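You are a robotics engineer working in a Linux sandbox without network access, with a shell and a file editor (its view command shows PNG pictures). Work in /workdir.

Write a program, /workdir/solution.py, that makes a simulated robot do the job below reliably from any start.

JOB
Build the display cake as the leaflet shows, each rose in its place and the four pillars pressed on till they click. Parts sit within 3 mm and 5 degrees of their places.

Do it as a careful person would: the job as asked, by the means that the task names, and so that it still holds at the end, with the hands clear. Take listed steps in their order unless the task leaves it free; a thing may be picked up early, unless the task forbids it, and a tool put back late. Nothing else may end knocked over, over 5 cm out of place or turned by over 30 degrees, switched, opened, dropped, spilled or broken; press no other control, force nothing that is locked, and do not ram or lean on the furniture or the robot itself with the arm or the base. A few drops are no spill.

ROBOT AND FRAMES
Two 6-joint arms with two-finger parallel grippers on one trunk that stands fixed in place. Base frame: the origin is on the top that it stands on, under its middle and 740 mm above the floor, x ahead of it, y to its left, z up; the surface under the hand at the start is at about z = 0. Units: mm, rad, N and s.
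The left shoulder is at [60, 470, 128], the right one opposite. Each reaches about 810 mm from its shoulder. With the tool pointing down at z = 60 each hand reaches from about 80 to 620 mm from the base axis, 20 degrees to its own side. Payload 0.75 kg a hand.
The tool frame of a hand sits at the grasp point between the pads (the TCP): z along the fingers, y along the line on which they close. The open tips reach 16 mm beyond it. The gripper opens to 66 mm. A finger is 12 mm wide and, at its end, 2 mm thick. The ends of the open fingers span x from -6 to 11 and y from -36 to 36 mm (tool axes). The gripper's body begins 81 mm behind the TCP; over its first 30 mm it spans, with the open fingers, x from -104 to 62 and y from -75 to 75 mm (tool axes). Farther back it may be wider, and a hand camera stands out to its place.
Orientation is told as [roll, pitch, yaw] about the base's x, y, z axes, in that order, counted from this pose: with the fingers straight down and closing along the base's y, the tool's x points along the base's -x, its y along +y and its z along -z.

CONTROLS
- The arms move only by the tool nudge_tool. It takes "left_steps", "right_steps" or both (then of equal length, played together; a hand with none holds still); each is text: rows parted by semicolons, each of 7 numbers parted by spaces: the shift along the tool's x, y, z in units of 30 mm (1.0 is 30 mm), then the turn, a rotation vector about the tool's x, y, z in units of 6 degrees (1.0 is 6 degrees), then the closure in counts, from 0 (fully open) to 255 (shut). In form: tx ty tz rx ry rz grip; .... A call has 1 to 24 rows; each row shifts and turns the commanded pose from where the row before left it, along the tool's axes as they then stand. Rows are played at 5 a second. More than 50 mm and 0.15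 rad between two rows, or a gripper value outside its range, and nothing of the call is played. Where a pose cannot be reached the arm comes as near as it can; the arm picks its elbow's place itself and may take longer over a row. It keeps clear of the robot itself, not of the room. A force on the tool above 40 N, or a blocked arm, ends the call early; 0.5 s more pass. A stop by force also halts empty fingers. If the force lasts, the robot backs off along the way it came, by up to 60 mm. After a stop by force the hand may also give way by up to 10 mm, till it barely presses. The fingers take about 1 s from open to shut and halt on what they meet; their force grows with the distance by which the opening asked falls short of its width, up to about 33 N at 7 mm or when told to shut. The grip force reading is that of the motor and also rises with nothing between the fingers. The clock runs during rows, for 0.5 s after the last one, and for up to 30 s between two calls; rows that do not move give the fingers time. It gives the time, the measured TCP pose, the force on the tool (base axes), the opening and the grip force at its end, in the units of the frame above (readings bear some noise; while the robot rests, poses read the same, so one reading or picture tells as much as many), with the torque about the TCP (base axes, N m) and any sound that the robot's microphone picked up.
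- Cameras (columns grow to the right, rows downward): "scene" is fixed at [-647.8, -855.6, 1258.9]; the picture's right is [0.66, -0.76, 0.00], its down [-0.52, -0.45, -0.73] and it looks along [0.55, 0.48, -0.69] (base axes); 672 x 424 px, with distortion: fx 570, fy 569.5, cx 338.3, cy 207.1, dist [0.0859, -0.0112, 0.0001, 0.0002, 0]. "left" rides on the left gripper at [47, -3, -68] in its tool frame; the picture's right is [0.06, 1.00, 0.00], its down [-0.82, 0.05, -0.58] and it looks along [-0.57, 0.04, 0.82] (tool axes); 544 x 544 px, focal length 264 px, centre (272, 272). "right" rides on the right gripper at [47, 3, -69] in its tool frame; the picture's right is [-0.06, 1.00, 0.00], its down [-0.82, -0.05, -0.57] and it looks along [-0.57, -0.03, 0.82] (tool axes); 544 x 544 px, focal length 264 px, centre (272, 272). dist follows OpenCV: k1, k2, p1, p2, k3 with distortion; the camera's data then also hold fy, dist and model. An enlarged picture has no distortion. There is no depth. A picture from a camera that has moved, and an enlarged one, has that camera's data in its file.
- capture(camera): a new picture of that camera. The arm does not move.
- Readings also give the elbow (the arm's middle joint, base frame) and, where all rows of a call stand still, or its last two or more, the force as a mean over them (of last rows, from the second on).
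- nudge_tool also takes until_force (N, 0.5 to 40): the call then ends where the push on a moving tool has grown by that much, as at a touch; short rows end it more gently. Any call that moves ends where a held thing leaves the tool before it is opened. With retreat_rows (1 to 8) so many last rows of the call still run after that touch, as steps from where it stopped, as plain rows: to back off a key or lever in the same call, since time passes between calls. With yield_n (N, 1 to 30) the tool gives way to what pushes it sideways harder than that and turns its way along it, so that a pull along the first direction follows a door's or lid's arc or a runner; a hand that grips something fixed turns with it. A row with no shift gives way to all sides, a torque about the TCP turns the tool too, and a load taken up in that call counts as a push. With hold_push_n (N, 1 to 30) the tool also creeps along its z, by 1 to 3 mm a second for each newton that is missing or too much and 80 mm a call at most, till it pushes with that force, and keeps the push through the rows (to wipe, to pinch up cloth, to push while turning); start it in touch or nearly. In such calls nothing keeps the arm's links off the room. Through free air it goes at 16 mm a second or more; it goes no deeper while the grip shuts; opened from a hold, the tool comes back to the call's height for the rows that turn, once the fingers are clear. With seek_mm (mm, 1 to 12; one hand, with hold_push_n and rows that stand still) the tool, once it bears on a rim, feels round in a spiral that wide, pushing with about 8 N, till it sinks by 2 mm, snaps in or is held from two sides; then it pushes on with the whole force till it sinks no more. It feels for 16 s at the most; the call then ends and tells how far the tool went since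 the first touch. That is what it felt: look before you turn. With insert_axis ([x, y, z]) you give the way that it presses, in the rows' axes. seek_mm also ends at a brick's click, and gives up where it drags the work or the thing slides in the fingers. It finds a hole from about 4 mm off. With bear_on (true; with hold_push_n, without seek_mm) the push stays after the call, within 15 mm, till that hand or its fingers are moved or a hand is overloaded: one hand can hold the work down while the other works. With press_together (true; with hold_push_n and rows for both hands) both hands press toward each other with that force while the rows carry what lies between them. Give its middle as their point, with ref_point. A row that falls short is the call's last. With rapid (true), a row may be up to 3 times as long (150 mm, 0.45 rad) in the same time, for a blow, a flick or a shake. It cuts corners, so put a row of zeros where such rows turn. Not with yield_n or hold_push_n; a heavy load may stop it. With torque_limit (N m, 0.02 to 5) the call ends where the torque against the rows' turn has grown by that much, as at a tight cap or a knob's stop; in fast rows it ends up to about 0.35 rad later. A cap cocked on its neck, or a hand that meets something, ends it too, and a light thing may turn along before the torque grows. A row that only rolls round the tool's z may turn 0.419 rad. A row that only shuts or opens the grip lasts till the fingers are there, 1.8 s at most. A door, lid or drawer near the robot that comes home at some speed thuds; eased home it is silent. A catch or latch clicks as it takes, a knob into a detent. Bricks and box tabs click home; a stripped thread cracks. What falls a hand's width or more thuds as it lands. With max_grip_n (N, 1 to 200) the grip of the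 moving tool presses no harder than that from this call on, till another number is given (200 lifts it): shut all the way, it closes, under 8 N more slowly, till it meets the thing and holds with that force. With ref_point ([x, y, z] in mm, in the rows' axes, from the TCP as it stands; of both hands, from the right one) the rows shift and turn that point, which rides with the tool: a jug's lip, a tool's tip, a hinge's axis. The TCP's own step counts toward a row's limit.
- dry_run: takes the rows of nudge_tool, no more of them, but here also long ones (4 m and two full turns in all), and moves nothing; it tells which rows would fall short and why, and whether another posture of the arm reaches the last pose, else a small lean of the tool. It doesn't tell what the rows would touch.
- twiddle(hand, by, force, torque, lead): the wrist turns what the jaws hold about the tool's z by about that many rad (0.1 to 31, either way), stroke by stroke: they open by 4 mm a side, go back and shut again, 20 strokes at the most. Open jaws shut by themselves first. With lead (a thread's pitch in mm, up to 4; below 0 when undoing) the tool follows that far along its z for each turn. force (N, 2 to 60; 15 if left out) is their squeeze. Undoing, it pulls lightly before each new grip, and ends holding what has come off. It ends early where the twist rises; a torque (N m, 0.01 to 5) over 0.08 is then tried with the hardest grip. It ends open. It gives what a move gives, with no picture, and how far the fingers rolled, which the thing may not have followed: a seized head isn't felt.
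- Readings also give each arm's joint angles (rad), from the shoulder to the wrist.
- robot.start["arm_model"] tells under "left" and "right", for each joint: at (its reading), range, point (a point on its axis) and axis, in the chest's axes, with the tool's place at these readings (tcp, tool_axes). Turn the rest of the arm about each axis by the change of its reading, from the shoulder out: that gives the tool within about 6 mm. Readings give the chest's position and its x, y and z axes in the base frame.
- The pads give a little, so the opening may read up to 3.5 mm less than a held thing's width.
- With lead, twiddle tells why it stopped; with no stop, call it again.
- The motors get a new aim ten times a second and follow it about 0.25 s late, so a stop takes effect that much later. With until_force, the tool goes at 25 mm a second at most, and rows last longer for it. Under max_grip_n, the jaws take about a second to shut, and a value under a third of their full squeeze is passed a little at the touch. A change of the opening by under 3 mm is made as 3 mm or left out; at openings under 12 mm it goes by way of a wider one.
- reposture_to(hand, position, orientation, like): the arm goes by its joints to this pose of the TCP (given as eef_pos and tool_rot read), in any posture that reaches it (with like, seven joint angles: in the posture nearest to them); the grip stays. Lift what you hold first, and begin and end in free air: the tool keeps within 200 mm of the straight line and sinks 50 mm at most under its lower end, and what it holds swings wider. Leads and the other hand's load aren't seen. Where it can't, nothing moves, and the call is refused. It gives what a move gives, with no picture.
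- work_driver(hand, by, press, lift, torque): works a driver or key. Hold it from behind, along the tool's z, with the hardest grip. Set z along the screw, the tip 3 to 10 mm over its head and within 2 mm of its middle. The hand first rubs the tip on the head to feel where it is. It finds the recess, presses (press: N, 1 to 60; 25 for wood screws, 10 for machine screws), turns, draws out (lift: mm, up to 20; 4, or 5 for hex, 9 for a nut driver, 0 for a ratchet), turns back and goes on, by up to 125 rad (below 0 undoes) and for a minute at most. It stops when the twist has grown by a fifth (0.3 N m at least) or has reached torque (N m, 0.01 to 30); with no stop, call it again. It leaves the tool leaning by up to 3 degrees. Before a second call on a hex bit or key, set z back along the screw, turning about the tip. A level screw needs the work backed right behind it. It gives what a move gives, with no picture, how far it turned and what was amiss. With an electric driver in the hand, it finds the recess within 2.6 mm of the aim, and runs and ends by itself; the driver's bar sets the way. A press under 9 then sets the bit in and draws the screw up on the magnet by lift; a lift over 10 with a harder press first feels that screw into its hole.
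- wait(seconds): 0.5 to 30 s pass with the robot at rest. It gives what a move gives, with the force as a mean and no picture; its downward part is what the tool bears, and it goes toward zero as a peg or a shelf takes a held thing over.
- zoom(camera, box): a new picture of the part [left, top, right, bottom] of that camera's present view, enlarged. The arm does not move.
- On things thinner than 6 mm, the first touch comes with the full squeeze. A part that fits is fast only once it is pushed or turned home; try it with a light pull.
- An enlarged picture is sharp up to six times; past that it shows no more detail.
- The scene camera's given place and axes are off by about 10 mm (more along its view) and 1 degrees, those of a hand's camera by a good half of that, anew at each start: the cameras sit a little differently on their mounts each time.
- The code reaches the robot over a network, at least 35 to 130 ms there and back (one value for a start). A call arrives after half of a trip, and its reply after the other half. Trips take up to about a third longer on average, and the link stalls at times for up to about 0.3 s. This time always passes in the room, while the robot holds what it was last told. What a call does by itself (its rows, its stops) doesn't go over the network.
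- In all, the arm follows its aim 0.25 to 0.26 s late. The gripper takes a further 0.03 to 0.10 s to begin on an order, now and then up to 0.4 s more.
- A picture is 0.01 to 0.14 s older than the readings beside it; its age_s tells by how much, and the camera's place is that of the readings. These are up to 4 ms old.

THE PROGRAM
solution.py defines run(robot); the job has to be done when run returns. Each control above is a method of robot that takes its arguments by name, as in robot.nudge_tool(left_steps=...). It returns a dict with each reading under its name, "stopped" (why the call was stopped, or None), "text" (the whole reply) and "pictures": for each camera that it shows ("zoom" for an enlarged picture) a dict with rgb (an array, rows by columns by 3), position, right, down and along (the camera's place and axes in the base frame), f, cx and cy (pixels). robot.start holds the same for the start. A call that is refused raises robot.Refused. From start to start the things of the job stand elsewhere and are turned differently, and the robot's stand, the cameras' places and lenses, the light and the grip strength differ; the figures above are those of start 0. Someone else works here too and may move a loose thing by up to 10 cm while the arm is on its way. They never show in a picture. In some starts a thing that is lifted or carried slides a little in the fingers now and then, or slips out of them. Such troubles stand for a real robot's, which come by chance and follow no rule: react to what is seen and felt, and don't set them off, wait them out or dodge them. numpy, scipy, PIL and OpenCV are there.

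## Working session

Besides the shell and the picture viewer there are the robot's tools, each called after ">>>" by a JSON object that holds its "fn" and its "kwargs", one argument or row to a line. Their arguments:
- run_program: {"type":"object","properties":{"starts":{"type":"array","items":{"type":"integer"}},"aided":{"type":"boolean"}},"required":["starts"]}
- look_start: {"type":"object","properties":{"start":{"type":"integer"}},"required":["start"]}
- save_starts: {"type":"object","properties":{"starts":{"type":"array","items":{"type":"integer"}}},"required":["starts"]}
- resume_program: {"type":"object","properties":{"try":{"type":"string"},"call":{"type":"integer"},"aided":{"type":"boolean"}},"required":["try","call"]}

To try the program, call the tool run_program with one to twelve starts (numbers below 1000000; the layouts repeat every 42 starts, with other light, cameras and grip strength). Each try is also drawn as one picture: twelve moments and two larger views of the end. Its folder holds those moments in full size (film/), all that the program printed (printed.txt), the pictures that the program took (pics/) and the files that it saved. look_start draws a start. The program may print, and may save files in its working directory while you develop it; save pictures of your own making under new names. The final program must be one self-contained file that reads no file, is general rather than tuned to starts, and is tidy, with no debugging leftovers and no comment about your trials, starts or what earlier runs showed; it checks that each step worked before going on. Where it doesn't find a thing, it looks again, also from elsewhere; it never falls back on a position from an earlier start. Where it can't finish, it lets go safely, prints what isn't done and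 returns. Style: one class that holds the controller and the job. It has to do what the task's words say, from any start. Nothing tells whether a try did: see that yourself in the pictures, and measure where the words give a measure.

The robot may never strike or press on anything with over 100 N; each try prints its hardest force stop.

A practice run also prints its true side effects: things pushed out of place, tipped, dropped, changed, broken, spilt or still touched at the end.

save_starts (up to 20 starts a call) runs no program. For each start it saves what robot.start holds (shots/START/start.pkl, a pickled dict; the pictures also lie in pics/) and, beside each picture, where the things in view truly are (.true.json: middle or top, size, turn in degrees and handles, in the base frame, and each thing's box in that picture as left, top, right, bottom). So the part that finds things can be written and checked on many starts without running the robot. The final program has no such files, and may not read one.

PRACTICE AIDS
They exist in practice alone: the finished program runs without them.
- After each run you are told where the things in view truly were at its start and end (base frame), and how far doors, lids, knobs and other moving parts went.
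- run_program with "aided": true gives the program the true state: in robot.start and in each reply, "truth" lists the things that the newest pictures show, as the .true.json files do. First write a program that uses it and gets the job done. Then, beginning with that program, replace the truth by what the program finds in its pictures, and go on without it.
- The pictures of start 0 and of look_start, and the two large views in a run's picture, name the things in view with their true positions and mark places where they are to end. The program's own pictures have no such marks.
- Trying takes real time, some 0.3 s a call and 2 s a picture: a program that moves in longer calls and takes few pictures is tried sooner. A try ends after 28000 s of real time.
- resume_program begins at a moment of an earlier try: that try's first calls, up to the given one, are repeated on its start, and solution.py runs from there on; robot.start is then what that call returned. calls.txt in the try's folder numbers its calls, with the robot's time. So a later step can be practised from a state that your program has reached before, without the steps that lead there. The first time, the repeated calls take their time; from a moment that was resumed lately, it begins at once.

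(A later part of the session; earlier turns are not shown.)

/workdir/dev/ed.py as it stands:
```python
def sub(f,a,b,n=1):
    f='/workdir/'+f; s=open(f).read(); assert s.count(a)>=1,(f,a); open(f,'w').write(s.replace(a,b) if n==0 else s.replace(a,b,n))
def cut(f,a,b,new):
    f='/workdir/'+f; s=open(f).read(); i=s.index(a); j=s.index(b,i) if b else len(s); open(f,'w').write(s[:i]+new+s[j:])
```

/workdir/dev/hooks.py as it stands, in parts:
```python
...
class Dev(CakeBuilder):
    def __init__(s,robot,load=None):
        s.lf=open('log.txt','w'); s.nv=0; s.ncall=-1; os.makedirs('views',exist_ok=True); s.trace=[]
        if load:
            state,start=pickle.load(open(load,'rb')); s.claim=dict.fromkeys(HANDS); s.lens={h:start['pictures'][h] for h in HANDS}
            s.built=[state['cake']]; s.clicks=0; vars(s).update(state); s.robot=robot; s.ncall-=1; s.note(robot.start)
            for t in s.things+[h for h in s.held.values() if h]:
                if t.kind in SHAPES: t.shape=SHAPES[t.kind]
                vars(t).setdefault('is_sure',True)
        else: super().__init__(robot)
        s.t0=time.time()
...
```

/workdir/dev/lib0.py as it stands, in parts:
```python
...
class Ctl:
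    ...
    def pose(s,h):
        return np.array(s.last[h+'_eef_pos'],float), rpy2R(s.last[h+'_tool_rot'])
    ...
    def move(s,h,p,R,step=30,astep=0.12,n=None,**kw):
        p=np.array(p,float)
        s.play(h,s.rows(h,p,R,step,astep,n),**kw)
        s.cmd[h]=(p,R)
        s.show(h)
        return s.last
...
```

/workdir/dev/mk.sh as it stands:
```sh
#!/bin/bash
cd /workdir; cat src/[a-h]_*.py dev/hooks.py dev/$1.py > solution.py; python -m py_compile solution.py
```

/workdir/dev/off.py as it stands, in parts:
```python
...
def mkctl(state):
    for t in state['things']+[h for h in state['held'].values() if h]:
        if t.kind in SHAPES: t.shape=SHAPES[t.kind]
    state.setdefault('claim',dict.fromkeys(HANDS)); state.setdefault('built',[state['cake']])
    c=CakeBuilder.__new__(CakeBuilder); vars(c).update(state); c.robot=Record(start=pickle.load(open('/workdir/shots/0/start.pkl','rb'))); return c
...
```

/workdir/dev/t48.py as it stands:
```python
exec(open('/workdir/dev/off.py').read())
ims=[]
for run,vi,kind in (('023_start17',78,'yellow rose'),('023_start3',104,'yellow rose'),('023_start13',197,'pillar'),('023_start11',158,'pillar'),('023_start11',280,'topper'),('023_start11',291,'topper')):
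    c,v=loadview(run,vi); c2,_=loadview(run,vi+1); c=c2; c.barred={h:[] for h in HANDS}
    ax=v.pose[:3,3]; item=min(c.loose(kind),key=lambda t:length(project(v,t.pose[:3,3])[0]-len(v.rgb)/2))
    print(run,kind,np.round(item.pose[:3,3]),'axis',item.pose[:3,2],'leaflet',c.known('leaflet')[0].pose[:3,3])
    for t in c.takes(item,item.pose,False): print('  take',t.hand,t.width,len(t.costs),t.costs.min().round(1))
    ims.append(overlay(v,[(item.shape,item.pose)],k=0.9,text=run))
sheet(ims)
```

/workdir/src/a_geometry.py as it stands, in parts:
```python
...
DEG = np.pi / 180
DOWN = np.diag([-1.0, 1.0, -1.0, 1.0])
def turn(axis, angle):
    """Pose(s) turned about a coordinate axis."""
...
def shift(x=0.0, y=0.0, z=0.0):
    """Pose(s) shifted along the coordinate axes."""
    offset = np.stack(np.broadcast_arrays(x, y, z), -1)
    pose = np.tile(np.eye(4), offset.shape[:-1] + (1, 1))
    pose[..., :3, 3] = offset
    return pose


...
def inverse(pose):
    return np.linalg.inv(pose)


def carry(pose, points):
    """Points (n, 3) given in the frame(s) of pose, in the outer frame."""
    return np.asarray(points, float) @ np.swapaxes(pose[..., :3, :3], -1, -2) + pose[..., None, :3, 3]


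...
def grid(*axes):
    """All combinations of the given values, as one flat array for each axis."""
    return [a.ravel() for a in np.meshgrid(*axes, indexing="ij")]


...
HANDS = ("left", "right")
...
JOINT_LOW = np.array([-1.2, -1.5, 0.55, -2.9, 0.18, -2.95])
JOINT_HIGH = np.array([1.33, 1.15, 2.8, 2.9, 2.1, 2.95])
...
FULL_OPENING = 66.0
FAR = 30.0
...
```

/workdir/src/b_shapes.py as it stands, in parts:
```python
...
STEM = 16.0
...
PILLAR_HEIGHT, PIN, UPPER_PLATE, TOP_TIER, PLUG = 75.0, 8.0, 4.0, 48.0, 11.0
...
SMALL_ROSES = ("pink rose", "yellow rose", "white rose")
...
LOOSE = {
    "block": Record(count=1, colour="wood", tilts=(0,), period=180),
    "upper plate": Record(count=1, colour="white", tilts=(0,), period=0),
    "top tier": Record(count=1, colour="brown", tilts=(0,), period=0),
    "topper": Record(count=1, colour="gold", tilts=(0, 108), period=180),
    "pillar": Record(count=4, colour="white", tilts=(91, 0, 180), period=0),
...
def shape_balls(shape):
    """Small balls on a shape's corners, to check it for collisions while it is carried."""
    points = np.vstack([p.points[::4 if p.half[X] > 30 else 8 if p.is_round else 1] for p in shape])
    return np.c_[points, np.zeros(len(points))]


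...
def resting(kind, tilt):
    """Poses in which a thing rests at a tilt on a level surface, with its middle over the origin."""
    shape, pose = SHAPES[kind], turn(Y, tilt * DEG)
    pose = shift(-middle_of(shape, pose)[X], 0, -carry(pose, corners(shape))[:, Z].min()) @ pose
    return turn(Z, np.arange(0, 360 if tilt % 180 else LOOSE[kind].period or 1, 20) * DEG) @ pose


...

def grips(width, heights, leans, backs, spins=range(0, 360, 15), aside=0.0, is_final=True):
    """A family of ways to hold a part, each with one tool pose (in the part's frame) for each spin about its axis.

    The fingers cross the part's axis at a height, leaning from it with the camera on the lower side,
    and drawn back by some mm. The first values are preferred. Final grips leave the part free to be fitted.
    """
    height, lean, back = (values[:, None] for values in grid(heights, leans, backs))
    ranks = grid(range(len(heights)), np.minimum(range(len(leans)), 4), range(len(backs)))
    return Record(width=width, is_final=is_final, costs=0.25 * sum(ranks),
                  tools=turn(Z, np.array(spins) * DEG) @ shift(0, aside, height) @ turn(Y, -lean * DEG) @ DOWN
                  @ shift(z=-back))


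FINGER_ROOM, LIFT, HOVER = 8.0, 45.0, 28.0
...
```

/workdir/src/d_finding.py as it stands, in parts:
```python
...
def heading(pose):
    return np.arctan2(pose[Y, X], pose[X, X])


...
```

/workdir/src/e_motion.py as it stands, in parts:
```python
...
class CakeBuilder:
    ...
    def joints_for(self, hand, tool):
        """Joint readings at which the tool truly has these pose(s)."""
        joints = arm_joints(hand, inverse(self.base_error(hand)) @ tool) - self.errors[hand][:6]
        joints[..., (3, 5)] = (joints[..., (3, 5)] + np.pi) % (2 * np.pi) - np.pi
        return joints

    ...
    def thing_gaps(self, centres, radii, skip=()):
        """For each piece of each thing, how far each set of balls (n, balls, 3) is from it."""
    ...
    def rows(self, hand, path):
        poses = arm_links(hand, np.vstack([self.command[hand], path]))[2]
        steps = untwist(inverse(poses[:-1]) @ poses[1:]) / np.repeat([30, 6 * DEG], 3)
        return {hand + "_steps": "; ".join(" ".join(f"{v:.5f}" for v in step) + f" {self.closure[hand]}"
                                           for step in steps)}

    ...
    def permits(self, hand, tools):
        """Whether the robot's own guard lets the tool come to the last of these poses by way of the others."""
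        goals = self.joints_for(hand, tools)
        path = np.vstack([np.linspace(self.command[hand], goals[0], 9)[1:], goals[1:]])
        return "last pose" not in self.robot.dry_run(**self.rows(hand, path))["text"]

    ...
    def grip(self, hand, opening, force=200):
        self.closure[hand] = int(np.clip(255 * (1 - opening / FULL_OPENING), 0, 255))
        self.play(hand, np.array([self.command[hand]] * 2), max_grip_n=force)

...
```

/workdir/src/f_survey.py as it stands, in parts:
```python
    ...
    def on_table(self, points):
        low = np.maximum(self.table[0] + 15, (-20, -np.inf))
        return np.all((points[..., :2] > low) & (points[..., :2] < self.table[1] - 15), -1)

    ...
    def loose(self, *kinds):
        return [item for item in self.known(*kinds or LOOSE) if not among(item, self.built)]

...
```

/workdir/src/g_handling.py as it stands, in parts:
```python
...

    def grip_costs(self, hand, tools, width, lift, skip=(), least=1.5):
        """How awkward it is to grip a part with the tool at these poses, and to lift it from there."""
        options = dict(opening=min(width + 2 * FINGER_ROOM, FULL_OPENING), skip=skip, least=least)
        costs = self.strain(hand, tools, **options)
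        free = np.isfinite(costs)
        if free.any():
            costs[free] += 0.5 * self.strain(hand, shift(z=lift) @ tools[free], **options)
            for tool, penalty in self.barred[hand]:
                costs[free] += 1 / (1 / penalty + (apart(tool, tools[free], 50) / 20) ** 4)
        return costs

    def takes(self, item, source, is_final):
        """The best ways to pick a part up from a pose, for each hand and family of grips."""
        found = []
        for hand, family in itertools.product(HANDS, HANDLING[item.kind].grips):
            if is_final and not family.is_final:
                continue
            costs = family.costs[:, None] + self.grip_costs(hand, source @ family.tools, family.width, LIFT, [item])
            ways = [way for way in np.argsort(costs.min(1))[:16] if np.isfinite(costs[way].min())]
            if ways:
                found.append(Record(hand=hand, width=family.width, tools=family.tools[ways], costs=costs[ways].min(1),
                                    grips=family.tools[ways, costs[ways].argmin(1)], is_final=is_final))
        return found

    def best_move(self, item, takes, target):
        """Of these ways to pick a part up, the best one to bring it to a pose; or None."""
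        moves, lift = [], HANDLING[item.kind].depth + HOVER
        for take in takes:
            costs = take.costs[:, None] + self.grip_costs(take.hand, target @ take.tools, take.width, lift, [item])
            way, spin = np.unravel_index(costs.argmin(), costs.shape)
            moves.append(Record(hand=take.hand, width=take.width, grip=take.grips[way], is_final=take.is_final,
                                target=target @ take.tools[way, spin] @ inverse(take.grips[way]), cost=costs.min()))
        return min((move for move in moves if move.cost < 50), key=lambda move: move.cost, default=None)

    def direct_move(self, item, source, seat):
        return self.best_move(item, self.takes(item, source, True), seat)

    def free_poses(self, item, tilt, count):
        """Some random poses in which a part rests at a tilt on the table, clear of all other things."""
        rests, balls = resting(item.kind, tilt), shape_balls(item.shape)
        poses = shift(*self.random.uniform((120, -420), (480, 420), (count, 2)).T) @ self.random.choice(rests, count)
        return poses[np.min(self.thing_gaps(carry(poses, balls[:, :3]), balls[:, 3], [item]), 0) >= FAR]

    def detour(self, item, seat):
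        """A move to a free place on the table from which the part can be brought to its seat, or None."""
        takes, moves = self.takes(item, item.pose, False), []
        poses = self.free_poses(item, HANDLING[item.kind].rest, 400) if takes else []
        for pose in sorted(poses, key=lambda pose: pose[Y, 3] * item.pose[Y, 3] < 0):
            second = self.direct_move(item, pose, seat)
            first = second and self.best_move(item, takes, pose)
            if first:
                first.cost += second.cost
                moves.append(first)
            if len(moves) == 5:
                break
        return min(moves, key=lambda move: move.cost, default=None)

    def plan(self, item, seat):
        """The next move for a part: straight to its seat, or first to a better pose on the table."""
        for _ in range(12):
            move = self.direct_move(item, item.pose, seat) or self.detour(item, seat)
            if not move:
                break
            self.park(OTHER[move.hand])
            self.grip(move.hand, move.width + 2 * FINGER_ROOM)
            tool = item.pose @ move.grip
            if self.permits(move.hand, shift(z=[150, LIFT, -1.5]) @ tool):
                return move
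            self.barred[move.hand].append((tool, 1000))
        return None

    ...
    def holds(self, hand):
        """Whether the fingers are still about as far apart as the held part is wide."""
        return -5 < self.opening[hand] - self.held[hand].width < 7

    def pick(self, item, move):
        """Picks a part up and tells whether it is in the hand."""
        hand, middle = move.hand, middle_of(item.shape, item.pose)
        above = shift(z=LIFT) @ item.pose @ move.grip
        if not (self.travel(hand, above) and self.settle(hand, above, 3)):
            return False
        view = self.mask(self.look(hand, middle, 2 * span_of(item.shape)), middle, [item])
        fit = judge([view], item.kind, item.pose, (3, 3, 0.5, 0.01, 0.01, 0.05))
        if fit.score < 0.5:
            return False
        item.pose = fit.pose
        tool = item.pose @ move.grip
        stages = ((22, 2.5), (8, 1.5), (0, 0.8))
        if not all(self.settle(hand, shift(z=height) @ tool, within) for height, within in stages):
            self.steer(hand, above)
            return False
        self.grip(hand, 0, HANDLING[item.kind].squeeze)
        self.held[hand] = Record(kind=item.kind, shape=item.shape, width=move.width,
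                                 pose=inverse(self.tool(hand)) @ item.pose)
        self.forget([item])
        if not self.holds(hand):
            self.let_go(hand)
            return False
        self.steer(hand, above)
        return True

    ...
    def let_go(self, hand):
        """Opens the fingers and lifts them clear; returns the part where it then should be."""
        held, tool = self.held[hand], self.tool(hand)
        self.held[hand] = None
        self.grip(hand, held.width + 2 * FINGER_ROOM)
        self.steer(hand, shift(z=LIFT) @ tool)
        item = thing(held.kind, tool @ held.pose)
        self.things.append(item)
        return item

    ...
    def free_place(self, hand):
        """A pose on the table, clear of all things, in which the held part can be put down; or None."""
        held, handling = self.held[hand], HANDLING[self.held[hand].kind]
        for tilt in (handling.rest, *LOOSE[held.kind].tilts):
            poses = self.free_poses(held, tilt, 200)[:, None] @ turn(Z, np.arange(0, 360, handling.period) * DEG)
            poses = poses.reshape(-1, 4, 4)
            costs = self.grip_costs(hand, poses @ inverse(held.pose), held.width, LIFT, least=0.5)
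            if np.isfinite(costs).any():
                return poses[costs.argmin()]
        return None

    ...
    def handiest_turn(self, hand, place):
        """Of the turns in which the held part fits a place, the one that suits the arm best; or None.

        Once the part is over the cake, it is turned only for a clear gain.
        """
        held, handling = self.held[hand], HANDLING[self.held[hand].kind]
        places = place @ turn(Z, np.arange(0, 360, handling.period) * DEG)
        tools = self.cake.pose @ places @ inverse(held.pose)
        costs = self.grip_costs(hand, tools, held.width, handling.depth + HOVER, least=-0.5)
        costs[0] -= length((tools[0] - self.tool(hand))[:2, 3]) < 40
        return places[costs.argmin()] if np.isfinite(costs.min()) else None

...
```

>>> {"fn": "run_program", "kwargs": {
  "starts": [17]
}}

```text
start 17: the program ran to its end; ended at 1 s after 10 calls; force stops 0; side effects: none; picture: runs/024_start17/film.png
truly, at the start (base frame, mm): bottom tier middle [338.0, -53.0, 49.0], turned -90.0 degrees; red paste rose middle [463.0, 293.0, 18.0], turned -22.0 degrees; pink paste rose middle [145.0, 292.0, 18.0], turned -24.0 degrees; yellow paste rose middle [541.0, 36.0, 18.0], turned 37.0 degrees; white paste rose middle [441.0, 235.0, 18.0], turned -129.0 degrees; upper plate middle [404.0, -273.0, 17.0], turned -173.0 degrees; top tier middle [435.0, 140.0, 24.0], turned -90.0 degrees; heart topper middle [289.0, 446.0, 31.0], turned 126.0 degrees; cake pillar middle [141.0, -296.0, 11.0], turned 169.0 degrees; cake pillar middle [172.0, -144.0, 11.0], turned -75.0 degrees; cake pillar middle [280.0, -383.0, 11.0], turned 100.0 degrees; cake pillar middle [345.0, -514.0, 11.0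], turned -80.0 degrees; flower block middle [320.0, 225.0, 12.0], turned -90.0 degrees; display cake leaflet middle [609.0, -357.0, 133.0], turned -89.0 degrees
truly, at the end (base frame, mm): bottom tier middle [338.0, -53.0, 49.0], turned -90.0 degrees; red paste rose middle [463.0, 293.0, 18.0], turned -22.0 degrees; pink paste rose middle [145.0, 292.0, 18.0], turned -24.0 degrees; yellow paste rose middle [541.0, 36.0, 18.0], turned 37.0 degrees; white paste rose middle [441.0, 235.0, 18.0], turned -129.0 degrees; upper plate middle [404.0, -273.0, 17.0], turned -173.0 degrees; top tier middle [435.0, 140.0, 24.0], turned -90.0 degrees; heart topper middle [289.0, 446.0, 31.0], turned 126.0 degrees; cake pillar middle [141.0, -296.0, 11.0], turned 169.0 degrees; cake pillar middle [172.0, -144.0, 11.0], turned -75.0 degrees; cake pillar middle [280.0, -383.0, 11.0], turned 100.0 degrees; cake pillar middle [345.0, -514.0, 11.0], turned -80.0 degrees; flower block middle [320.0, 225.0, 12.0], turned -90.0 degrees; display cake leaflet middle [609.0, -357.0, 133.0], turned -89.0 degrees
yellow rose [150, 45.0, -1.5] [ 0.66  1.    0.19  0.38  1.64 -2.68] [ 0.66  0.98  0.72  0.41  1.16 -2.87] every row is in reach
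yellow rose [45.0, -1.5] [ 0.66  0.96  0.61  0.39  1.29 -2.82] [ 0.66  0.98  0.72  0.41  1.16 -2.87] every row is in reach
yellow rose [150, 45.0, -1.5] [ 0.73  0.98  0.19  0.16  1.63 -2.83] [ 0.73  0.93  0.79  0.18  1.09 -2.91] every row is in reach
yellow rose [45.0, -1.5] [ 0.73  0.9   0.68  0.17  1.22 -2.89] [ 0.73  0.93  0.79  0.18  1.09 -2.91] every row is in reach
pillar [150, 45.0, -1.5] [0.77 0.97 0.19 0.01 1.82 1.46] [0.77 0.86 0.91 0.01 1.21 1.46] every row is in reach
pillar [45.0, -1.5] [0.77 0.83 0.82 0.01 1.34 1.46] [0.77 0.86 0.91 0.01 1.21 1.46] every row is in reach
pillar [150, 45.0, -1.5] [0.69 0.98 0.19 0.29 1.84 1.45] [0.69 0.9  0.86 0.3  1.28 1.29] every row is in reach
pillar [45.0, -1.5] [0.69 0.87 0.77 0.29 1.4  1.32] [0.69 0.9  0.86 0.3  1.28 1.29] every row is in reach
pillar [150, 45.0, -1.5] [0.67 0.98 0.19 0.3  1.84 1.43] [0.67 0.91 0.84 0.3  1.29 1.27] every row is in reach
pillar [45.0, -1.5] [0.67 0.88 0.75 0.29 1.41 1.31] [0.67 0.91 0.84 0.3  1.29 1.27] every row is in reach
```

```bash
cd /workdir; sed -n 335,348p runs/023_start17/calls.txt; grep -E "^\[3[34][0-9] " runs/023_start17/log.txt | cut -c1-200; sed -n 780,792p runs/023_start11/calls.txt;  cat > dev/t49.py <<'EOF'
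exec(open('/workdir/dev/off.py').read())
for run,calls in (('023_start17',(344,346)),('023_start11',(790,792,1213))):
    tr=pickle.load(open('/workdir/runs/%s/trace.pkl'%run,'rb'))
    for n,cmd,j,r in tr:
        if n in calls: print(run,n,{h:np.round(cmd[h],2) for h in HANDS},r['left_joint angles'],r['right_joint angles'])
EOF
python dev/t49.py
```

```text
335 546.7 s nudge_tool
336 548.3 s nudge_tool
337 549.5 s wait
338 549.6 s zoom
339 552.9 s nudge_tool
340 553.7 s nudge_tool
341 554.9 s wait
342 555.0 s zoom
343 561.1 s nudge_tool
344 562.4 s nudge_tool
345 562.5 s dry_run
346 563.4 s nudge_tool
347 563.5 s dry_run
348 569.6 s nudge_tool
[333 537 v75]   found yellow rose [530.8  -3.8   1.3] tilt 56.1 az -142 head -142.6
[333 537 v75] inspect [530.8  -3.8   1.3] tilt 56.1 az -142 head -142.6 
[342 555 v77]   found yellow rose [531.8  -3.    1.6] tilt 56.3 az -144 head -143.6
[342 555 v77] inspect [531.8  -3.    1.6] tilt 56.3 az -144 head -143.6 
[345 562 v77] not permitted right [509.2 -21.6  26.3] tilt 160.3 az 66 head 24.6
[347 563 v77] not permitted right [510.5 -22.7  26. ] tilt 154.4 az 91 head 15.6
[347 563 v77] plan None 
780 1091.1 s nudge_tool
781 1093.7 s nudge_tool
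782 1095.4 s nudge_tool
783 1098.8 s nudge_tool
784 1100.0 s wait
785 1100.1 s zoom
786 1104.0 s nudge_tool
787 1104.8 s nudge_tool
788 1106.0 s wait
789 1106.1 s zoom
790 1108.8 s nudge_tool
791 1108.8 s dry_run
792 1110.5 s nudge_tool
023_start17 344 {'left': array([ 0.01, -0.28,  1.52, -0.02,  1.83,  0.04]), 'right': array([ 0.6 , -0.15,  1.39,  0.03,  1.87,  0.  ])} [-0.012, -0.272, 0.0, 1.522, -0.005, 1.827, 0.016] [0.585, -0.162, 0.0, 1.391, 0.042, 1.868, -0.003]
023_start17 346 {'left': array([ 0.01, -0.28,  1.52, -0.02,  1.83,  0.04]), 'right': array([ 0.6 , -0.15,  1.39,  0.03,  1.87,  0.  ])} [-0.012, -0.272, 0.0, 1.522, -0.005, 1.827, 0.016] [0.585, -0.162, 0.0, 1.391, 0.042, 1.868, -0.003]
023_start11 790 {'left': array([ 0.67,  0.75,  0.86,  0.2 ,  1.71, -0.37]), 'right': array([ 0.6 , -0.15,  1.39,  0.02,  1.93, -0.01])} [0.67, 0.756, 0.0, 0.852, 0.201, 1.71, -0.372] [0.599, -0.161, 0.0, 1.41, 0.028, 1.922, -0.007]
023_start11 792 {'left': array([ 0.67,  0.75,  0.86,  0.2 ,  1.71, -0.37]), 'right': array([ 0.6 , -0.15,  1.39,  0.02,  1.93, -0.01])} [0.67, 0.756, 0.0, 0.852, 0.201, 1.71, -0.372] [0.599, -0.161, 0.0, 1.41, 0.028, 1.922, -0.007]
023_start11 1213 {'left': array([ 0.61, -0.14,  1.39,  0.02,  1.92, -0.03]), 'right': array([1.04, 0.24, 0.98, 0.2 , 1.86, 0.97])} [0.599, -0.15, 0.0, 1.405, 0.04, 1.897, -0.042] [1.04, 0.25, 0.0, 0.956, 0.195, 1.874, 0.967]
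```

```bash
cd /workdir; cat > dev/x11.py <<'EOF'
def experiment(c):
    run,vi,kind,call=('023_start17',77,'yellow rose',344)
    d=pickle.load(open('/workdir/runs/%s/views/%03d.pkl'%(run,vi),'rb'))['state']
    c.errors=d['errors']; c.things=d['things']; c.table=d['table']; c.built=d['built']; c.cake=d['cake']
    c.command=[t for t in pickle.load(open('/workdir/runs/%s/trace.pkl'%run,'rb')) if t[0]==call][0][1]
    item=min(c.loose(kind),key=lambda t:-t.pose[X,3])
    for take in c.takes(item,item.pose,False):
        for g in take.grips[:3]:
            for hs in ([150,LIFT,-1.5],[LIFT,-1.5]):
                tools=shift(z=hs)@item.pose@g; hand=take.hand
                goals=c.joints_for(hand,tools)
                path=np.vstack([np.linspace(c.command[hand], goals[0], 9)[1:], goals[1:]])
                print(kind,hs,np.round(goals[0],2),np.round(goals[-1],2),c.robot.dry_run(**c.rows(hand,path))['text'])
EOF
sed -i 's/^        else: super().__init__(robot)/        else:\n            robot.start["pictures"]=robot.start.get("pictures") or pickle.load(open("\/workdir\/shots\/0\/start.pkl","rb"))["pictures"]\n            for h in HANDS: robot.start["pictures"].setdefault(h,pickle.load(open("\/workdir\/shots\/0\/start.pkl","rb"))["pictures"][h])\n            super().__init__(robot)/' dev/hooks.py; dev/mk.sh x11
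```

```text
(no output)
```

>>> {"fn": "resume_program", "kwargs": {
  "try": "023_start17",
  "call": 344
}}

```text
start 17: the program ran to its end; ended at 563 s after 4 calls; force stops 0; side effects: none; picture: runs/025_start17/film.png
truly, at the start (base frame, mm): bottom tier middle [338.0, -53.0, 49.0], turned -90.0 degrees; red paste rose middle [463.0, 293.0, 18.0], turned -22.0 degrees; pink paste rose middle [145.0, 292.0, 18.0], turned -24.0 degrees; yellow paste rose middle [541.0, 36.0, 18.0], turned 37.0 degrees; white paste rose middle [441.0, 235.0, 18.0], turned -129.0 degrees; upper plate middle [404.0, -273.0, 17.0], turned -173.0 degrees; top tier middle [435.0, 140.0, 24.0], turned -90.0 degrees; heart topper middle [289.0, 446.0, 31.0], turned 126.0 degrees; cake pillar middle [141.0, -296.0, 11.0], turned 169.0 degrees; cake pillar middle [172.0, -144.0, 11.0], turned -75.0 degrees; cake pillar middle [280.0, -383.0, 11.0], turned 100.0 degrees; cake pillar middle [345.0, -514.0, 11.0], turned -80.0 degrees; flower block middle [320.0, 225.0, 12.0], turned -90.0 degrees; display cake leaflet middle [609.0, -357.0, 133.0], turned -89.0 degrees
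truly, at the end (base frame, mm): bottom tier middle [338.0, -53.0, 49.0], turned -90.0 degrees; red paste rose middle [338.0, -53.0, 92.0], turned -1.0 degrees; pink paste rose middle [270.0, 2.0, 84.0], turned 69.0 degrees; yellow paste rose middle [527.0, -14.0, 11.0], turned -160.0 degrees; white paste rose middle [441.0, 235.0, 18.0], turned -129.0 degrees; upper plate middle [404.0, -273.0, 17.0], turned -173.0 degrees; top tier middle [435.0, 140.0, 24.0], turned -90.0 degrees; heart topper middle [289.0, 446.0, 31.0], turned 126.0 degrees; cake pillar middle [141.0, -296.0, 11.0], turned 169.0 degrees; cake pillar middle [172.0, -144.0, 11.0], turned -75.0 degrees; cake pillar middle [280.0, -383.0, 11.0], turned 100.0 degrees; cake pillar middle [345.0, -514.0, 11.0], turned -80.0 degrees; display cake leaflet middle [609.0, -357.0, 133.0], turned -89.0 degrees; flower block middle [320.0, 225.0, 12.0], turned -90.0 degrees
yellow rose [150, 45.0, -1.5] [ 0.66  1.    0.19  0.38  1.64 -2.68] [ 0.66  0.98  0.73  0.41  1.16 -2.86] right hand would fall short: row 8 (row 8: the arm is stretched; short by 8.0 mm and 0.052 rad; another posture of the arm reaches the last pose)
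yellow rose [45.0, -1.5] [ 0.66  0.95  0.62  0.39  1.28 -2.81] [ 0.66  0.98  0.73  0.41  1.16 -2.86] every row is in reach
yellow rose [150, 45.0, -1.5] [ 0.73  0.98  0.19  0.16  1.63 -2.82] [ 0.73  0.93  0.79  0.18  1.09 -2.9 ] right hand would fall short: row 8 (row 8: the arm is stretched; short by 8.0 mm and 0.07 rad; another posture of the arm reaches the last pose)
yellow rose [45.0, -1.5] [ 0.73  0.9   0.68  0.17  1.22 -2.88] [ 0.73  0.93  0.79  0.18  1.09 -2.9 ] every row is in reach
```

```bash
cd /workdir; cat > /tmp/e.py <<'EOF'
exec(open('/workdir/dev/ed.py').read())
sub('src/e_motion.py','''        goals = self.joints_for(hand, tools)
        path = np.vstack([np.linspace(self.command[hand], goals[0], 9)[1:], goals[1:]])
        return "last pose" not in self.robot.dry_run(**self.rows(hand, path))["text"]''','''        goals = np.clip(self.joints_for(hand, tools), JOINT_LOW, JOINT_HIGH)
        path = np.vstack([np.linspace(self.command[hand], goals[0], 9)[1:], goals[1:]])
        return f" {len(path)} (row" not in self.robot.dry_run(**self.rows(hand, path))["text"]''')
EOF
python /tmp/e.py
cat > dev/t50.py <<'EOF'
exec(open('/workdir/dev/off.py').read())
rng=np.random.default_rng(int(sys.argv[1])); N=int(sys.argv[2])
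runs=sorted(glob.glob('/workdir/runs/022_*')); stat={}
ORDER=['red rose','pink rose','yellow rose','white rose']+['pillar']*4+['upper plate','top tier','topper']
for n in range(N):
    run=runs[rng.integers(len(runs))]; step=rng.integers(11)
    state,_=pickle.load(open(run+'/step%d.pkl'%(step+1),'rb')); end,_=pickle.load(open(run+'/end.pkl','rb'))
    c=mkctl(state); c.barred={h:[] for h in HANDS}
    kind=end['built'][step+1].kind; seat=end['built'][step+1].pose
    seat=shift(*seat[:3,3])@turn(Z,heading(c.cake.pose))
    if not c.loose(kind): continue
    item=c.loose(kind)[0]; b=shape_balls(item.shape); p0=item.pose
    for _ in range(200):
        tilt=LOOSE[kind].tilts[0] if 'rose' not in kind else rng.choice([55,90,90,138,180])
        if kind=='topper' and len(sys.argv)>3: tilt=108
        r=100*np.sqrt(rng.random()); a=rng.uniform(0,7); xy=p0[:2,3]+r*np.array([np.cos(a),np.sin(a)])
        pose=shift(*xy)@turn(Z,rng.uniform(0,7))@resting(kind,tilt)[0]
        pts=carry(pose[None],b[:,:3]); gap=np.min(c.thing_gaps(pts,b[:,3],[item])+[[FAR]])
        if gap>3 and c.on_table(pts).all(): break
    else: continue
    item.pose=pose; t=time.process_time()
    m=c.direct_move(item,item.pose,seat); how='direct'
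    if not m: m=c.detour(item,seat); how='detour' if m else 'NONE'
    stat.setdefault(kind.split()[-1],[]).append(how)
    if not m: print(run[-11:],step,kind,np.round(pose[:3,3]),'tilt',tilt,'gap %.0f'%gap,'takes',[(t.hand,t.width,len(t.costs)) for t in c.takes(item,item.pose,False)],'%.0fs'%(time.process_time()-t),flush=True)
for k,v in stat.items(): print(k,{h:v.count(h) for h in set(v)})
EOF
(OMP_NUM_THREADS=1 timeout 560 python dev/t50.py 1 150 > /tmp/a1.txt 2>&1 &  OMP_NUM_THREADS=1 timeout 560 python dev/t50.py 2 150 > /tmp/a2.txt 2>&1; wait); cat /tmp/a1.txt /tmp/a2.txt
```

```text
022_start10 4 pillar [ 202. -338.   13.] tilt 91 gap 5 takes [] 0s
022_start19 0 red rose [467. 180.  40.] tilt 138 gap 5 takes [] 0s
022_start10 2 yellow rose [267. 258.  16.] tilt 90 gap 7 takes [] 0s
022_start16 1 pink rose [602.  32.   2.] tilt 55 gap 30 takes [] 0s
022_start10 0 red rose [609. 123.  21.] tilt 90 gap 30 takes [] 0s
022_start10 3 white rose [560. -57.  33.] tilt 138 gap 30 takes [] 0s
/022_start9 1 pink rose [574.  54.  33.] tilt 138 gap 30 takes [] 0s
022_start10 4 pillar [ 291. -328.   13.] tilt 91 gap 11 takes [] 0s
/022_start8 1 pink rose [319. 231.  16.] tilt 90 gap 4 takes [] 0s
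/022_start7 2 yellow rose [473. 273.  16.] tilt 90 gap 8 takes [] 0s
/022_start0 2 yellow rose [404. 408.  36.] tilt 180 gap 5 takes [('left', 28, 4)] 1s
/022_start6 2 yellow rose [133. 367.  16.] tilt 90 gap 7 takes [] 0s
pillar {'NONE': 2, 'detour': 13, 'direct': 37}
rose {'NONE': 10, 'detour': 30, 'direct': 18}
plate {'direct': 14}
topper {'detour': 2, 'direct': 13}
tier {'direct': 10}
022_start10 2 yellow rose [158. 320.  36.] tilt 180 gap 30 takes [('left', 28, 3)] 1s
/022_start0 7 pillar [ 73. -69.  13.] tilt 91 gap 30 takes [] 0s
022_start10 4 pillar [ 249. -274.   13.] tilt 91 gap 7 takes [] 0s
/022_start6 2 yellow rose [121. 290.  16.] tilt 90 gap 30 takes [('left', 28, 1), ('left', 28, 12)] 1s
/022_start8 2 yellow rose [577.  34.   2.] tilt 55 gap 23 takes [] 0s
/022_start6 2 yellow rose [179. 389.  36.] tilt 180 gap 17 takes [('left', 28, 3)] 1s
/022_start9 1 pink rose [610.  16.  16.] tilt 90 gap 30 takes [] 0s
/022_start0 2 yellow rose [444. 351.  33.] tilt 138 gap 10 takes [] 0s
022_start10 2 yellow rose [197. 258.  16.] tilt 90 gap 30 takes [('left', 28, 16)] 1s
/022_start0 1 pink rose [ 95. 303.  33.] tilt 138 gap 30 takes [('left', 28, 5)] 1s
022_start16 3 white rose [ 36. 169.  16.] tilt 90 gap 30 takes [] 0s
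/022_start9 1 pink rose [514.  99.  33.] tilt 138 gap 30 takes [('left', 28, 2)] 1s
/022_start8 2 yellow rose [529. -83.  36.] tilt 180 gap 6 takes [] 0s
/022_start2 2 yellow rose [123. 311.   2.] tilt 55 gap 7 takes [] 0s
rose {'NONE': 12, 'direct': 17, 'detour': 27}
plate {'direct': 12}
pillar {'NONE': 2, 'direct': 31, 'detour': 21}
tier {'direct': 15}
topper {'direct': 11, 'detour': 2}
```

```bash
cd /workdir; cat > dev/t51.py <<'EOF'
exec(open('/workdir/dev/off.py').read())
for run in sorted(glob.glob('/workdir/runs/022_*')):
  end,_=pickle.load(open(run+'/end.pkl','rb'))
  for step in range(4):
    state,_=pickle.load(open(run+'/step%d.pkl'%(step+1),'rb'))
    c=mkctl(state); c.barred={h:[] for h in HANDS}
    kind=end['built'][step+1].kind; seat=end['built'][step+1].pose
    seat=shift(*seat[:3,3])@turn(Z,heading(c.cake.pose))
    if not c.loose(kind): continue
    item=c.loose(kind)[0]; out=[]
    for tilt in (0,55,90):
        t=time.process_time(); poses=c.free_poses(item,tilt,300); ms=[c.direct_move(item,p,seat) for p in poses]
        out.append('tilt %d: %d free, L%d R%d (%.1fs)'%(tilt,len(poses),sum(m is not None and m.hand=='left' for m in ms),sum(m is not None and m.hand=='right' for m in ms),time.process_time()-t))
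    print(run[-11:],step,np.round(seat[:2,3]),out,flush=True)
EOF
OMP_NUM_THREADS=1 timeout 560 python dev/t51.py
```

```text
/022_start0 0 [300.   1.] ['tilt 0: 33 free, L12 R21 (1.2s)', 'tilt 55: 38 free, L24 R12 (0.9s)', 'tilt 90: 25 free, L4 R11 (0.3s)']
/022_start0 1 [232.  54.] ['tilt 0: 45 free, L28 R17 (1.2s)', 'tilt 55: 32 free, L14 R16 (0.6s)', 'tilt 90: 45 free, L3 R7 (0.4s)']
/022_start0 2 [213.   0.] ['tilt 0: 60 free, L40 R20 (1.6s)', 'tilt 55: 43 free, L26 R13 (0.8s)', 'tilt 90: 44 free, L7 R6 (0.4s)']
/022_start0 3 [231. -54.] ['tilt 0: 64 free, L43 R21 (1.7s)', 'tilt 55: 49 free, L24 R18 (0.9s)', 'tilt 90: 58 free, L5 R10 (0.5s)']
022_start10 0 [356. -48.] ['tilt 0: 81 free, L49 R32 (3.1s)', 'tilt 55: 71 free, L40 R26 (1.7s)', 'tilt 90: 74 free, L29 R15 (1.0s)']
022_start10 1 [287.   8.] ['tilt 0: 80 free, L49 R31 (2.5s)', 'tilt 55: 83 free, L48 R20 (1.6s)', 'tilt 90: 75 free, L23 R8 (0.7s)']
022_start10 2 [268. -47.] ['tilt 0: 100 free, L66 R34 (3.1s)', 'tilt 55: 89 free, L54 R22 (1.7s)', 'tilt 90: 98 free, L0 R9 (0.9s)']
022_start10 3 [288. -99.] ['tilt 0: 101 free, L35 R66 (3.1s)', 'tilt 55: 85 free, L38 R32 (1.6s)', 'tilt 90: 92 free, L0 R12 (0.8s)']
022_start15 0 [247.  48.] ['tilt 0: 59 free, L27 R32 (2.0s)', 'tilt 55: 43 free, L25 R13 (1.0s)', 'tilt 90: 57 free, L21 R12 (0.8s)']
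022_start15 1 [179. 102.] ['tilt 0: 72 free, L42 R30 (2.1s)', 'tilt 55: 74 free, L44 R24 (1.5s)', 'tilt 90: 54 free, L6 R7 (0.5s)']
022_start15 2 [159.  49.] ['tilt 0: 72 free, L40 R32 (2.3s)', 'tilt 55: 62 free, L36 R22 (1.3s)', 'tilt 90: 66 free, L18 R9 (0.7s)']
022_start15 3 [176.  -4.] ['tilt 0: 71 free, L41 R30 (2.2s)', 'tilt 55: 49 free, L29 R17 (1.1s)', 'tilt 90: 55 free, L15 R7 (0.6s)']
022_start16 0 [352. -53.] ['tilt 0: 77 free, L52 R25 (2.9s)', 'tilt 55: 68 free, L41 R23 (1.8s)', 'tilt 90: 67 free, L25 R7 (0.8s)']
022_start16 1 [283.   0.] ['tilt 0: 90 free, L71 R19 (2.8s)', 'tilt 55: 80 free, L51 R21 (1.6s)', 'tilt 90: 84 free, L23 R0 (0.8s)']
022_start16 2 [264. -53.] ['tilt 0: 104 free, L63 R41 (2.8s)', 'tilt 55: 75 free, L45 R23 (1.4s)', 'tilt 90: 76 free, L11 R13 (0.6s)']
022_start16 3 [ 282. -105.] ['tilt 0: 87 free, L38 R49 (2.5s)', 'tilt 55: 83 free, L51 R25 (1.5s)', 'tilt 90: 90 free, L18 R7 (0.8s)']
022_start18 0 [352. -55.] ['tilt 0: 74 free, L38 R36 (2.7s)', 'tilt 55: 78 free, L37 R40 (2.1s)', 'tilt 90: 80 free, L26 R24 (1.1s)']
022_start18 1 [285.  -2.] ['tilt 0: 99 free, L59 R40 (3.0s)', 'tilt 55: 90 free, L50 R29 (1.8s)', 'tilt 90: 101 free, L29 R12 (0.9s)']
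022_start18 2 [265. -55.] ['tilt 0: 108 free, L44 R64 (3.4s)', 'tilt 55: 107 free, L53 R46 (2.5s)', 'tilt 90: 84 free, L18 R18 (0.8s)']
022_start18 3 [ 284. -108.] ['tilt 0: 124 free, L53 R71 (3.7s)', 'tilt 55: 114 free, L66 R36 (2.1s)', 'tilt 90: 105 free, L28 R20 (1.1s)']
022_start19 0 [350. -53.] ['tilt 0: 73 free, L41 R32 (2.7s)', 'tilt 55: 61 free, L29 R27 (1.5s)', 'tilt 90: 81 free, L33 R10 (1.0s)']
022_start19 1 [282.  -0.] ['tilt 0: 99 free, L62 R37 (3.1s)', 'tilt 55: 91 free, L59 R25 (2.1s)', 'tilt 90: 78 free, L22 R5 (0.7s)']
022_start19 2 [262. -51.] ['tilt 0: 93 free, L43 R50 (3.0s)', 'tilt 55: 86 free, L42 R37 (1.8s)', 'tilt 90: 96 free, L24 R14 (0.9s)']
022_start19 3 [ 280. -106.] ['tilt 0: 110 free, L54 R56 (3.5s)', 'tilt 55: 111 free, L58 R48 (2.3s)', 'tilt 90: 109 free, L21 R11 (1.0s)']
/022_start2 1 [279.  89.] ['tilt 0: 86 free, L58 R28 (2.7s)', 'tilt 55: 79 free, L43 R30 (1.6s)', 'tilt 90: 63 free, L16 R12 (0.6s)']
/022_start2 2 [260.  37.] ['tilt 0: 84 free, L47 R37 (2.7s)', 'tilt 55: 96 free, L54 R33 (2.0s)', 'tilt 90: 76 free, L9 R17 (0.7s)']
/022_start2 3 [278. -17.] ['tilt 0: 91 free, L47 R44 (3.0s)', 'tilt 55: 82 free, L47 R30 (1.8s)', 'tilt 90: 82 free, L20 R15 (0.9s)']
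/022_start4 0 [319. -49.] ['tilt 0: 53 free, L36 R17 (1.9s)', 'tilt 55: 56 free, L32 R19 (1.3s)', 'tilt 90: 44 free, L10 R9 (0.6s)']
/022_start4 1 [250.   2.] ['tilt 0: 70 free, L44 R26 (2.2s)', 'tilt 55: 53 free, L21 R18 (0.9s)', 'tilt 90: 61 free, L9 R0 (0.5s)']
/022_start4 2 [233. -51.] ['tilt 0: 71 free, L50 R21 (2.0s)', 'tilt 55: 65 free, L48 R10 (1.2s)', 'tilt 90: 60 free, L9 R5 (0.5s)']
/022_start4 3 [ 252. -103.] ['tilt 0: 74 free, L37 R37 (2.1s)', 'tilt 55: 69 free, L34 R20 (1.2s)', 'tilt 90: 68 free, L10 R10 (0.6s)']
/022_start6 0 [252. -57.] ['tilt 0: 53 free, L50 R3 (1.4s)', 'tilt 55: 46 free, L42 R4 (0.9s)', 'tilt 90: 48 free, L34 R2 (0.6s)']
/022_start6 1 [184.  -6.] ['tilt 0: 53 free, L43 R10 (1.4s)', 'tilt 55: 55 free, L45 R6 (1.0s)', 'tilt 90: 60 free, L0 R0 (0.5s)']
/022_start6 2 [166. -57.] ['tilt 0: 60 free, L52 R8 (1.4s)', 'tilt 55: 49 free, L39 R6 (0.9s)', 'tilt 90: 49 free, L0 R1 (0.4s)']
/022_start6 3 [ 184. -110.] ['tilt 0: 63 free, L52 R11 (1.5s)', 'tilt 55: 59 free, L50 R6 (1.0s)', 'tilt 90: 65 free, L23 R0 (0.6s)']
/022_start7 0 [323. -11.] ['tilt 0: 69 free, L48 R21 (2.4s)', 'tilt 55: 54 free, L37 R12 (1.1s)', 'tilt 90: 57 free, L23 R9 (0.7s)']
/022_start7 1 [251.  39.] ['tilt 0: 63 free, L43 R20 (1.8s)', 'tilt 55: 63 free, L41 R14 (1.2s)', 'tilt 90: 74 free, L14 R9 (0.6s)']
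/022_start7 2 [236. -16.] ['tilt 0: 71 free, L44 R27 (1.8s)', 'tilt 55: 56 free, L35 R13 (1.0s)', 'tilt 90: 80 free, L9 R13 (0.6s)']
/022_start7 3 [258. -68.] ['tilt 0: 77 free, L42 R35 (2.2s)', 'tilt 55: 74 free, L40 R22 (1.3s)', 'tilt 90: 68 free, L16 R10 (0.6s)']
/022_start8 0 [294. -57.] ['tilt 0: 61 free, L46 R15 (1.9s)', 'tilt 55: 57 free, L38 R11 (1.1s)', 'tilt 90: 54 free, L30 R8 (0.7s)']
/022_start8 1 [224.  -6.] ['tilt 0: 56 free, L41 R15 (1.4s)', 'tilt 55: 59 free, L42 R9 (1.0s)', 'tilt 90: 54 free, L13 R6 (0.5s)']
/022_start8 2 [208. -58.] ['tilt 0: 76 free, L52 R24 (2.0s)', 'tilt 55: 64 free, L53 R5 (1.1s)', 'tilt 90: 72 free, L17 R3 (0.7s)']
/022_start8 3 [ 226. -112.] ['tilt 0: 69 free, L45 R24 (1.7s)', 'tilt 55: 60 free, L37 R12 (1.0s)', 'tilt 90: 60 free, L12 R2 (0.5s)']
/022_start9 0 [373. -77.] ['tilt 0: 85 free, L58 R27 (3.3s)', 'tilt 55: 69 free, L41 R24 (1.7s)', 'tilt 90: 77 free, L27 R14 (0.9s)']
/022_start9 1 [307. -21.] ['tilt 0: 99 free, L66 R33 (3.2s)', 'tilt 55: 85 free, L54 R26 (1.8s)', 'tilt 90: 78 free, L21 R7 (0.7s)']
/022_start9 2 [286. -74.] ['tilt 0: 88 free, L25 R63 (2.9s)', 'tilt 55: 93 free, L45 R40 (1.7s)', 'tilt 90: 91 free, L27 R15 (0.8s)']
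/022_start9 3 [ 303. -129.] ['tilt 0: 104 free, L38 R66 (3.0s)', 'tilt 55: 89 free, L42 R37 (1.6s)', 'tilt 90: 100 free, L24 R11 (0.8s)']
```

```bash
cd /workdir; cp -r src src_bak_0530; cat > /tmp/e.py <<'EOF'
exec(open('/workdir/dev/ed.py').read())
s=open('/workdir/src/b_shapes.py').read()
s=s[:s.index('def grips(')]+'''FINGER_ROOM, TIGHT_ROOM, LIFT, HOVER = 8.0, 4.0, 45.0, 28.0
ACROSS = (90, -90, 75, 105, -75, -105, 60, 120, -60, -120, 135, -135, 45, -45)
ALONG = (180, 0, 155, -155, 25, -25)
COARSE, FINE = range(0, 360, 15), range(0, 360, 5)


def grips(width, heights, leans, backs, spins=COARSE, aside=0.0, skews=(0,), room=FINGER_ROOM, is_final=True):
    """A family of ways to hold a part, each with one tool pose (in the part's frame) for each spin about its axis.

    The fingers cross the part's axis at a height, leaning from it with the camera on the lower side, drawn back
    by some mm and rolled by a skew. The first values are preferred. Final grips leave the part free to be fitted.
    """
    height, lean, back, skew = (values[:, None] for values in grid(heights, leans, backs, skews))
    ranks = grid(range(len(heights)), np.minimum(range(len(leans)), 4), range(len(backs)), 12 * np.not_equal(skews, 0))
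    return Record(width=width, opening=min(width + 2 * room, FULL_OPENING), is_final=is_final,
                  costs=0.25 * sum(ranks) + FINGER_ROOM - room,
                  tools=turn(Z, np.array(spins) * DEG) @ shift(0, aside, height) @ turn(Y, -lean * DEG) @ DOWN
                  @ shift(z=-back) @ turn(Z, skew * DEG))


def rose_grips(width, height, backs, size):
    """Ways to shift a rose on the table: by its head, also in tight places and askew, or from end to end."""
    return [grips(width, (height,), ACROSS + ALONG, backs, room=room, is_final=False)
            for room in (FINGER_ROOM, TIGHT_ROOM)] + [
        grips(1.2 * width, (height,), ACROSS, backs[:1], skews=(35, -35), room=6, is_final=False),
        grips(size, (size / 2,), (90, -90), backs, FINE, skews=(90, -90), room=6, is_final=False)]


# For each part: the tilts at which it is put down on the table, how deep it goes into its seat, the turn after
# which it fits again, how hard it is squeezed, the elevations from which it is watched, and its grips.
HANDLING = {
    "red rose": Record(rests=(90,), depth=STEM, period=15, squeeze=6, watch=(8, 35), grips=[
        grips(37, (35,), (50, 45, 55, 40, 30, 20), (7,)), *rose_grips(37, 29, (6, 9), 42)]),
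    **{kind: Record(rests=(90, 55, 0), depth=STEM, period=15, squeeze=6, watch=(8, 35), grips=[
        grips(28, (32,), (40, 45, 30, 50, 20), (9,)), *rose_grips(28, 26, (8, 11), 36)]) for kind in SMALL_ROSES},
    "pillar": Record(rests=(91,), depth=12, period=15, squeeze=200, watch=(8, 35), grips=[
        grips(17, (43, 36), (50, 55, 45, 60, 40), (10,)),
        *(grips(17, (36, 27, 48), ACROSS, (10, 13), FINE, room=room, is_final=False)
          for room in (FINGER_ROOM, TIGHT_ROOM)),
        grips(26, (36, 27, 48), ACROSS, (10,), skews=(30, -30), room=6, is_final=False)]),
    "upper plate": Record(rests=(0,), depth=PIN, period=90, squeeze=200, watch=(-2, 2), grips=[
        grips(28.5, (28,), (25, 35, 15, 45), (7,))]),
    "top tier": Record(rests=(0,), depth=22, period=15, squeeze=6, watch=(8, 35), grips=[
        grips(40, (TOP_TIER,), (15, 25, 35), (5,), aside=aside) for aside in (30.5, -30.5)]),
    "topper": Record(rests=(0, 108), depth=PLUG, period=180, squeeze=15, watch=(8, 35), grips=[
        grips(12, (45,), (45, 55, 35, 65, 25), (6,), (90, 270)),
        grips(12, (45,), (0, -25, -45, -65, 90, -90), (6,), (90, 270), is_final=False),
        grips(44.7, (50.4,), (65, -65, 55, -55, 45, -45, 80, -80, 108, -108, 135, -135), (9, 12), (0, 180),
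              is_final=False),
        grips(41.8, (13,), ACROSS, (9, 12), is_final=False)]),
}
'''
open('/workdir/src/b_shapes.py','w').write(s)
g='src/g_handling.py'
sub(g,'''    def grip_costs(self, hand, tools, width, lift, skip=(), least=1.5):''','''    def grip_costs(self, hand, tools, opening, lift, skip=(), least=1.5):''')
sub(g,'''dict(opening=min(width + 2 * FINGER_ROOM, FULL_OPENING), skip''','''dict(opening=opening, skip''')
sub(g,'''source @ family.tools, family.width, LIFT''','''source @ family.tools, family.opening, LIFT''')
sub(g,'''                found.append(Record(hand=hand, width=family.width, tools=family.tools[ways], costs=costs[ways].min(1),
''','''                found.append(Record(hand=hand, family=family, tools=family.tools[ways], costs=costs[ways].min(1),
''')
sub(g,'''            costs = take.costs[:, None] + self.grip_costs(take.hand, target @ take.tools, take.width, lift, [item])
''','''            costs = self.grip_costs(take.hand, target @ take.tools, take.family.opening, lift, [item])
            costs += take.costs[:, None]
''')
sub(g,'''Record(hand=take.hand, width=take.width, grip''','''Record(hand=take.hand, family=take.family, grip''')
cut(g,'    def detour(self','    def plan(self','''    def detour(self, item, seat):
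        """A move to a free place on the table from which the part can be brought to its seat.

        Where there is none, any move will do that brings the part nearer to the middle; else None.
        """
        takes, moves = self.takes(item, item.pose, False), []
        if not takes:
            return None
        for tilt in HANDLING[item.kind].rests:
            for pose in sorted(self.free_poses(item, tilt, 500), key=lambda pose: pose[Y, 3] * item.pose[Y, 3] < 0):
                second = self.direct_move(item, pose, seat)
                first = second and self.best_move(item, takes, pose)
                if first:
                    first.cost += second.cost
                    moves.append(first)
                if len(moves) == 5:
                    return min(moves, key=lambda move: move.cost)
        if moves:
            return min(moves, key=lambda move: move.cost)
        poses = np.vstack([self.free_poses(item, tilt, 200) for tilt in LOOSE[item.kind].tilts])
        moves = (self.best_move(item, takes, pose) for pose in sorted(poses, key=lambda pose: abs(pose[Y, 3])))
        return next(filter(None, moves), None)

''')
sub(g,'''self.grip(move.hand, move.width + 2 * FINGER_ROOM)''','''self.grip(move.hand, move.family.opening)''')
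sub(g,'''self.held[hand].width < 7''','''self.held[hand].family.width < 7''')
sub(g,'''shape=item.shape, width=move.width,''','''shape=item.shape, family=move.family,''')
sub(g,'''self.grip(hand, held.width + 2 * FINGER_ROOM)''','''self.grip(hand, held.family.opening)''')
sub(g,'''(handling.rest, *LOOSE[held.kind].tilts)''','''handling.rests + LOOSE[held.kind].tilts''')
sub(g,'''inverse(held.pose), held.width, LIFT''','''inverse(held.pose), held.family.opening, LIFT''')
sub(g,'''tools, held.width, handling''','''tools, held.family.opening, handling''')
EOF
python /tmp/e.py; grep -n "width" src/g_handling.py src/h_job.py; sed -i 's/t.width/t.family.width/g' dev/t50.py dev/t48.py
(OMP_NUM_THREADS=1 timeout 560 python dev/t50.py 1 150 > /tmp/a1.txt 2>&1 &  OMP_NUM_THREADS=1 timeout 560 python dev/t50.py 2 150 t > /tmp/a2.txt 2>&1; wait); cat /tmp/a1.txt /tmp/a2.txt
```

```text
src/g_handling.py:169:        return -5 < self.opening[hand] - self.held[hand].family.width < 7
022_start10 4 pillar [ 202. -338.   13.] tilt 91 gap 5 takes [] 1s
/022_start9 1 pink rose [574.  54.  33.] tilt 138 gap 30 takes [] 0s
pillar {'NONE': 1, 'direct': 37, 'detour': 14}
rose {'NONE': 1, 'direct': 18, 'detour': 39}
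plate {'direct': 14}
topper {'direct': 13, 'detour': 2}
tier {'direct': 10}
022_start10 4 pillar [ 249. -274.   13.] tilt 91 gap 7 takes [] 1s
/022_start2 2 yellow rose [123. 311.   2.] tilt 55 gap 7 takes [] 0s
rose {'direct': 17, 'NONE': 1, 'detour': 38}
plate {'direct': 12}
pillar {'direct': 31, 'NONE': 1, 'detour': 22}
tier {'direct': 15}
topper {'detour': 13}
```

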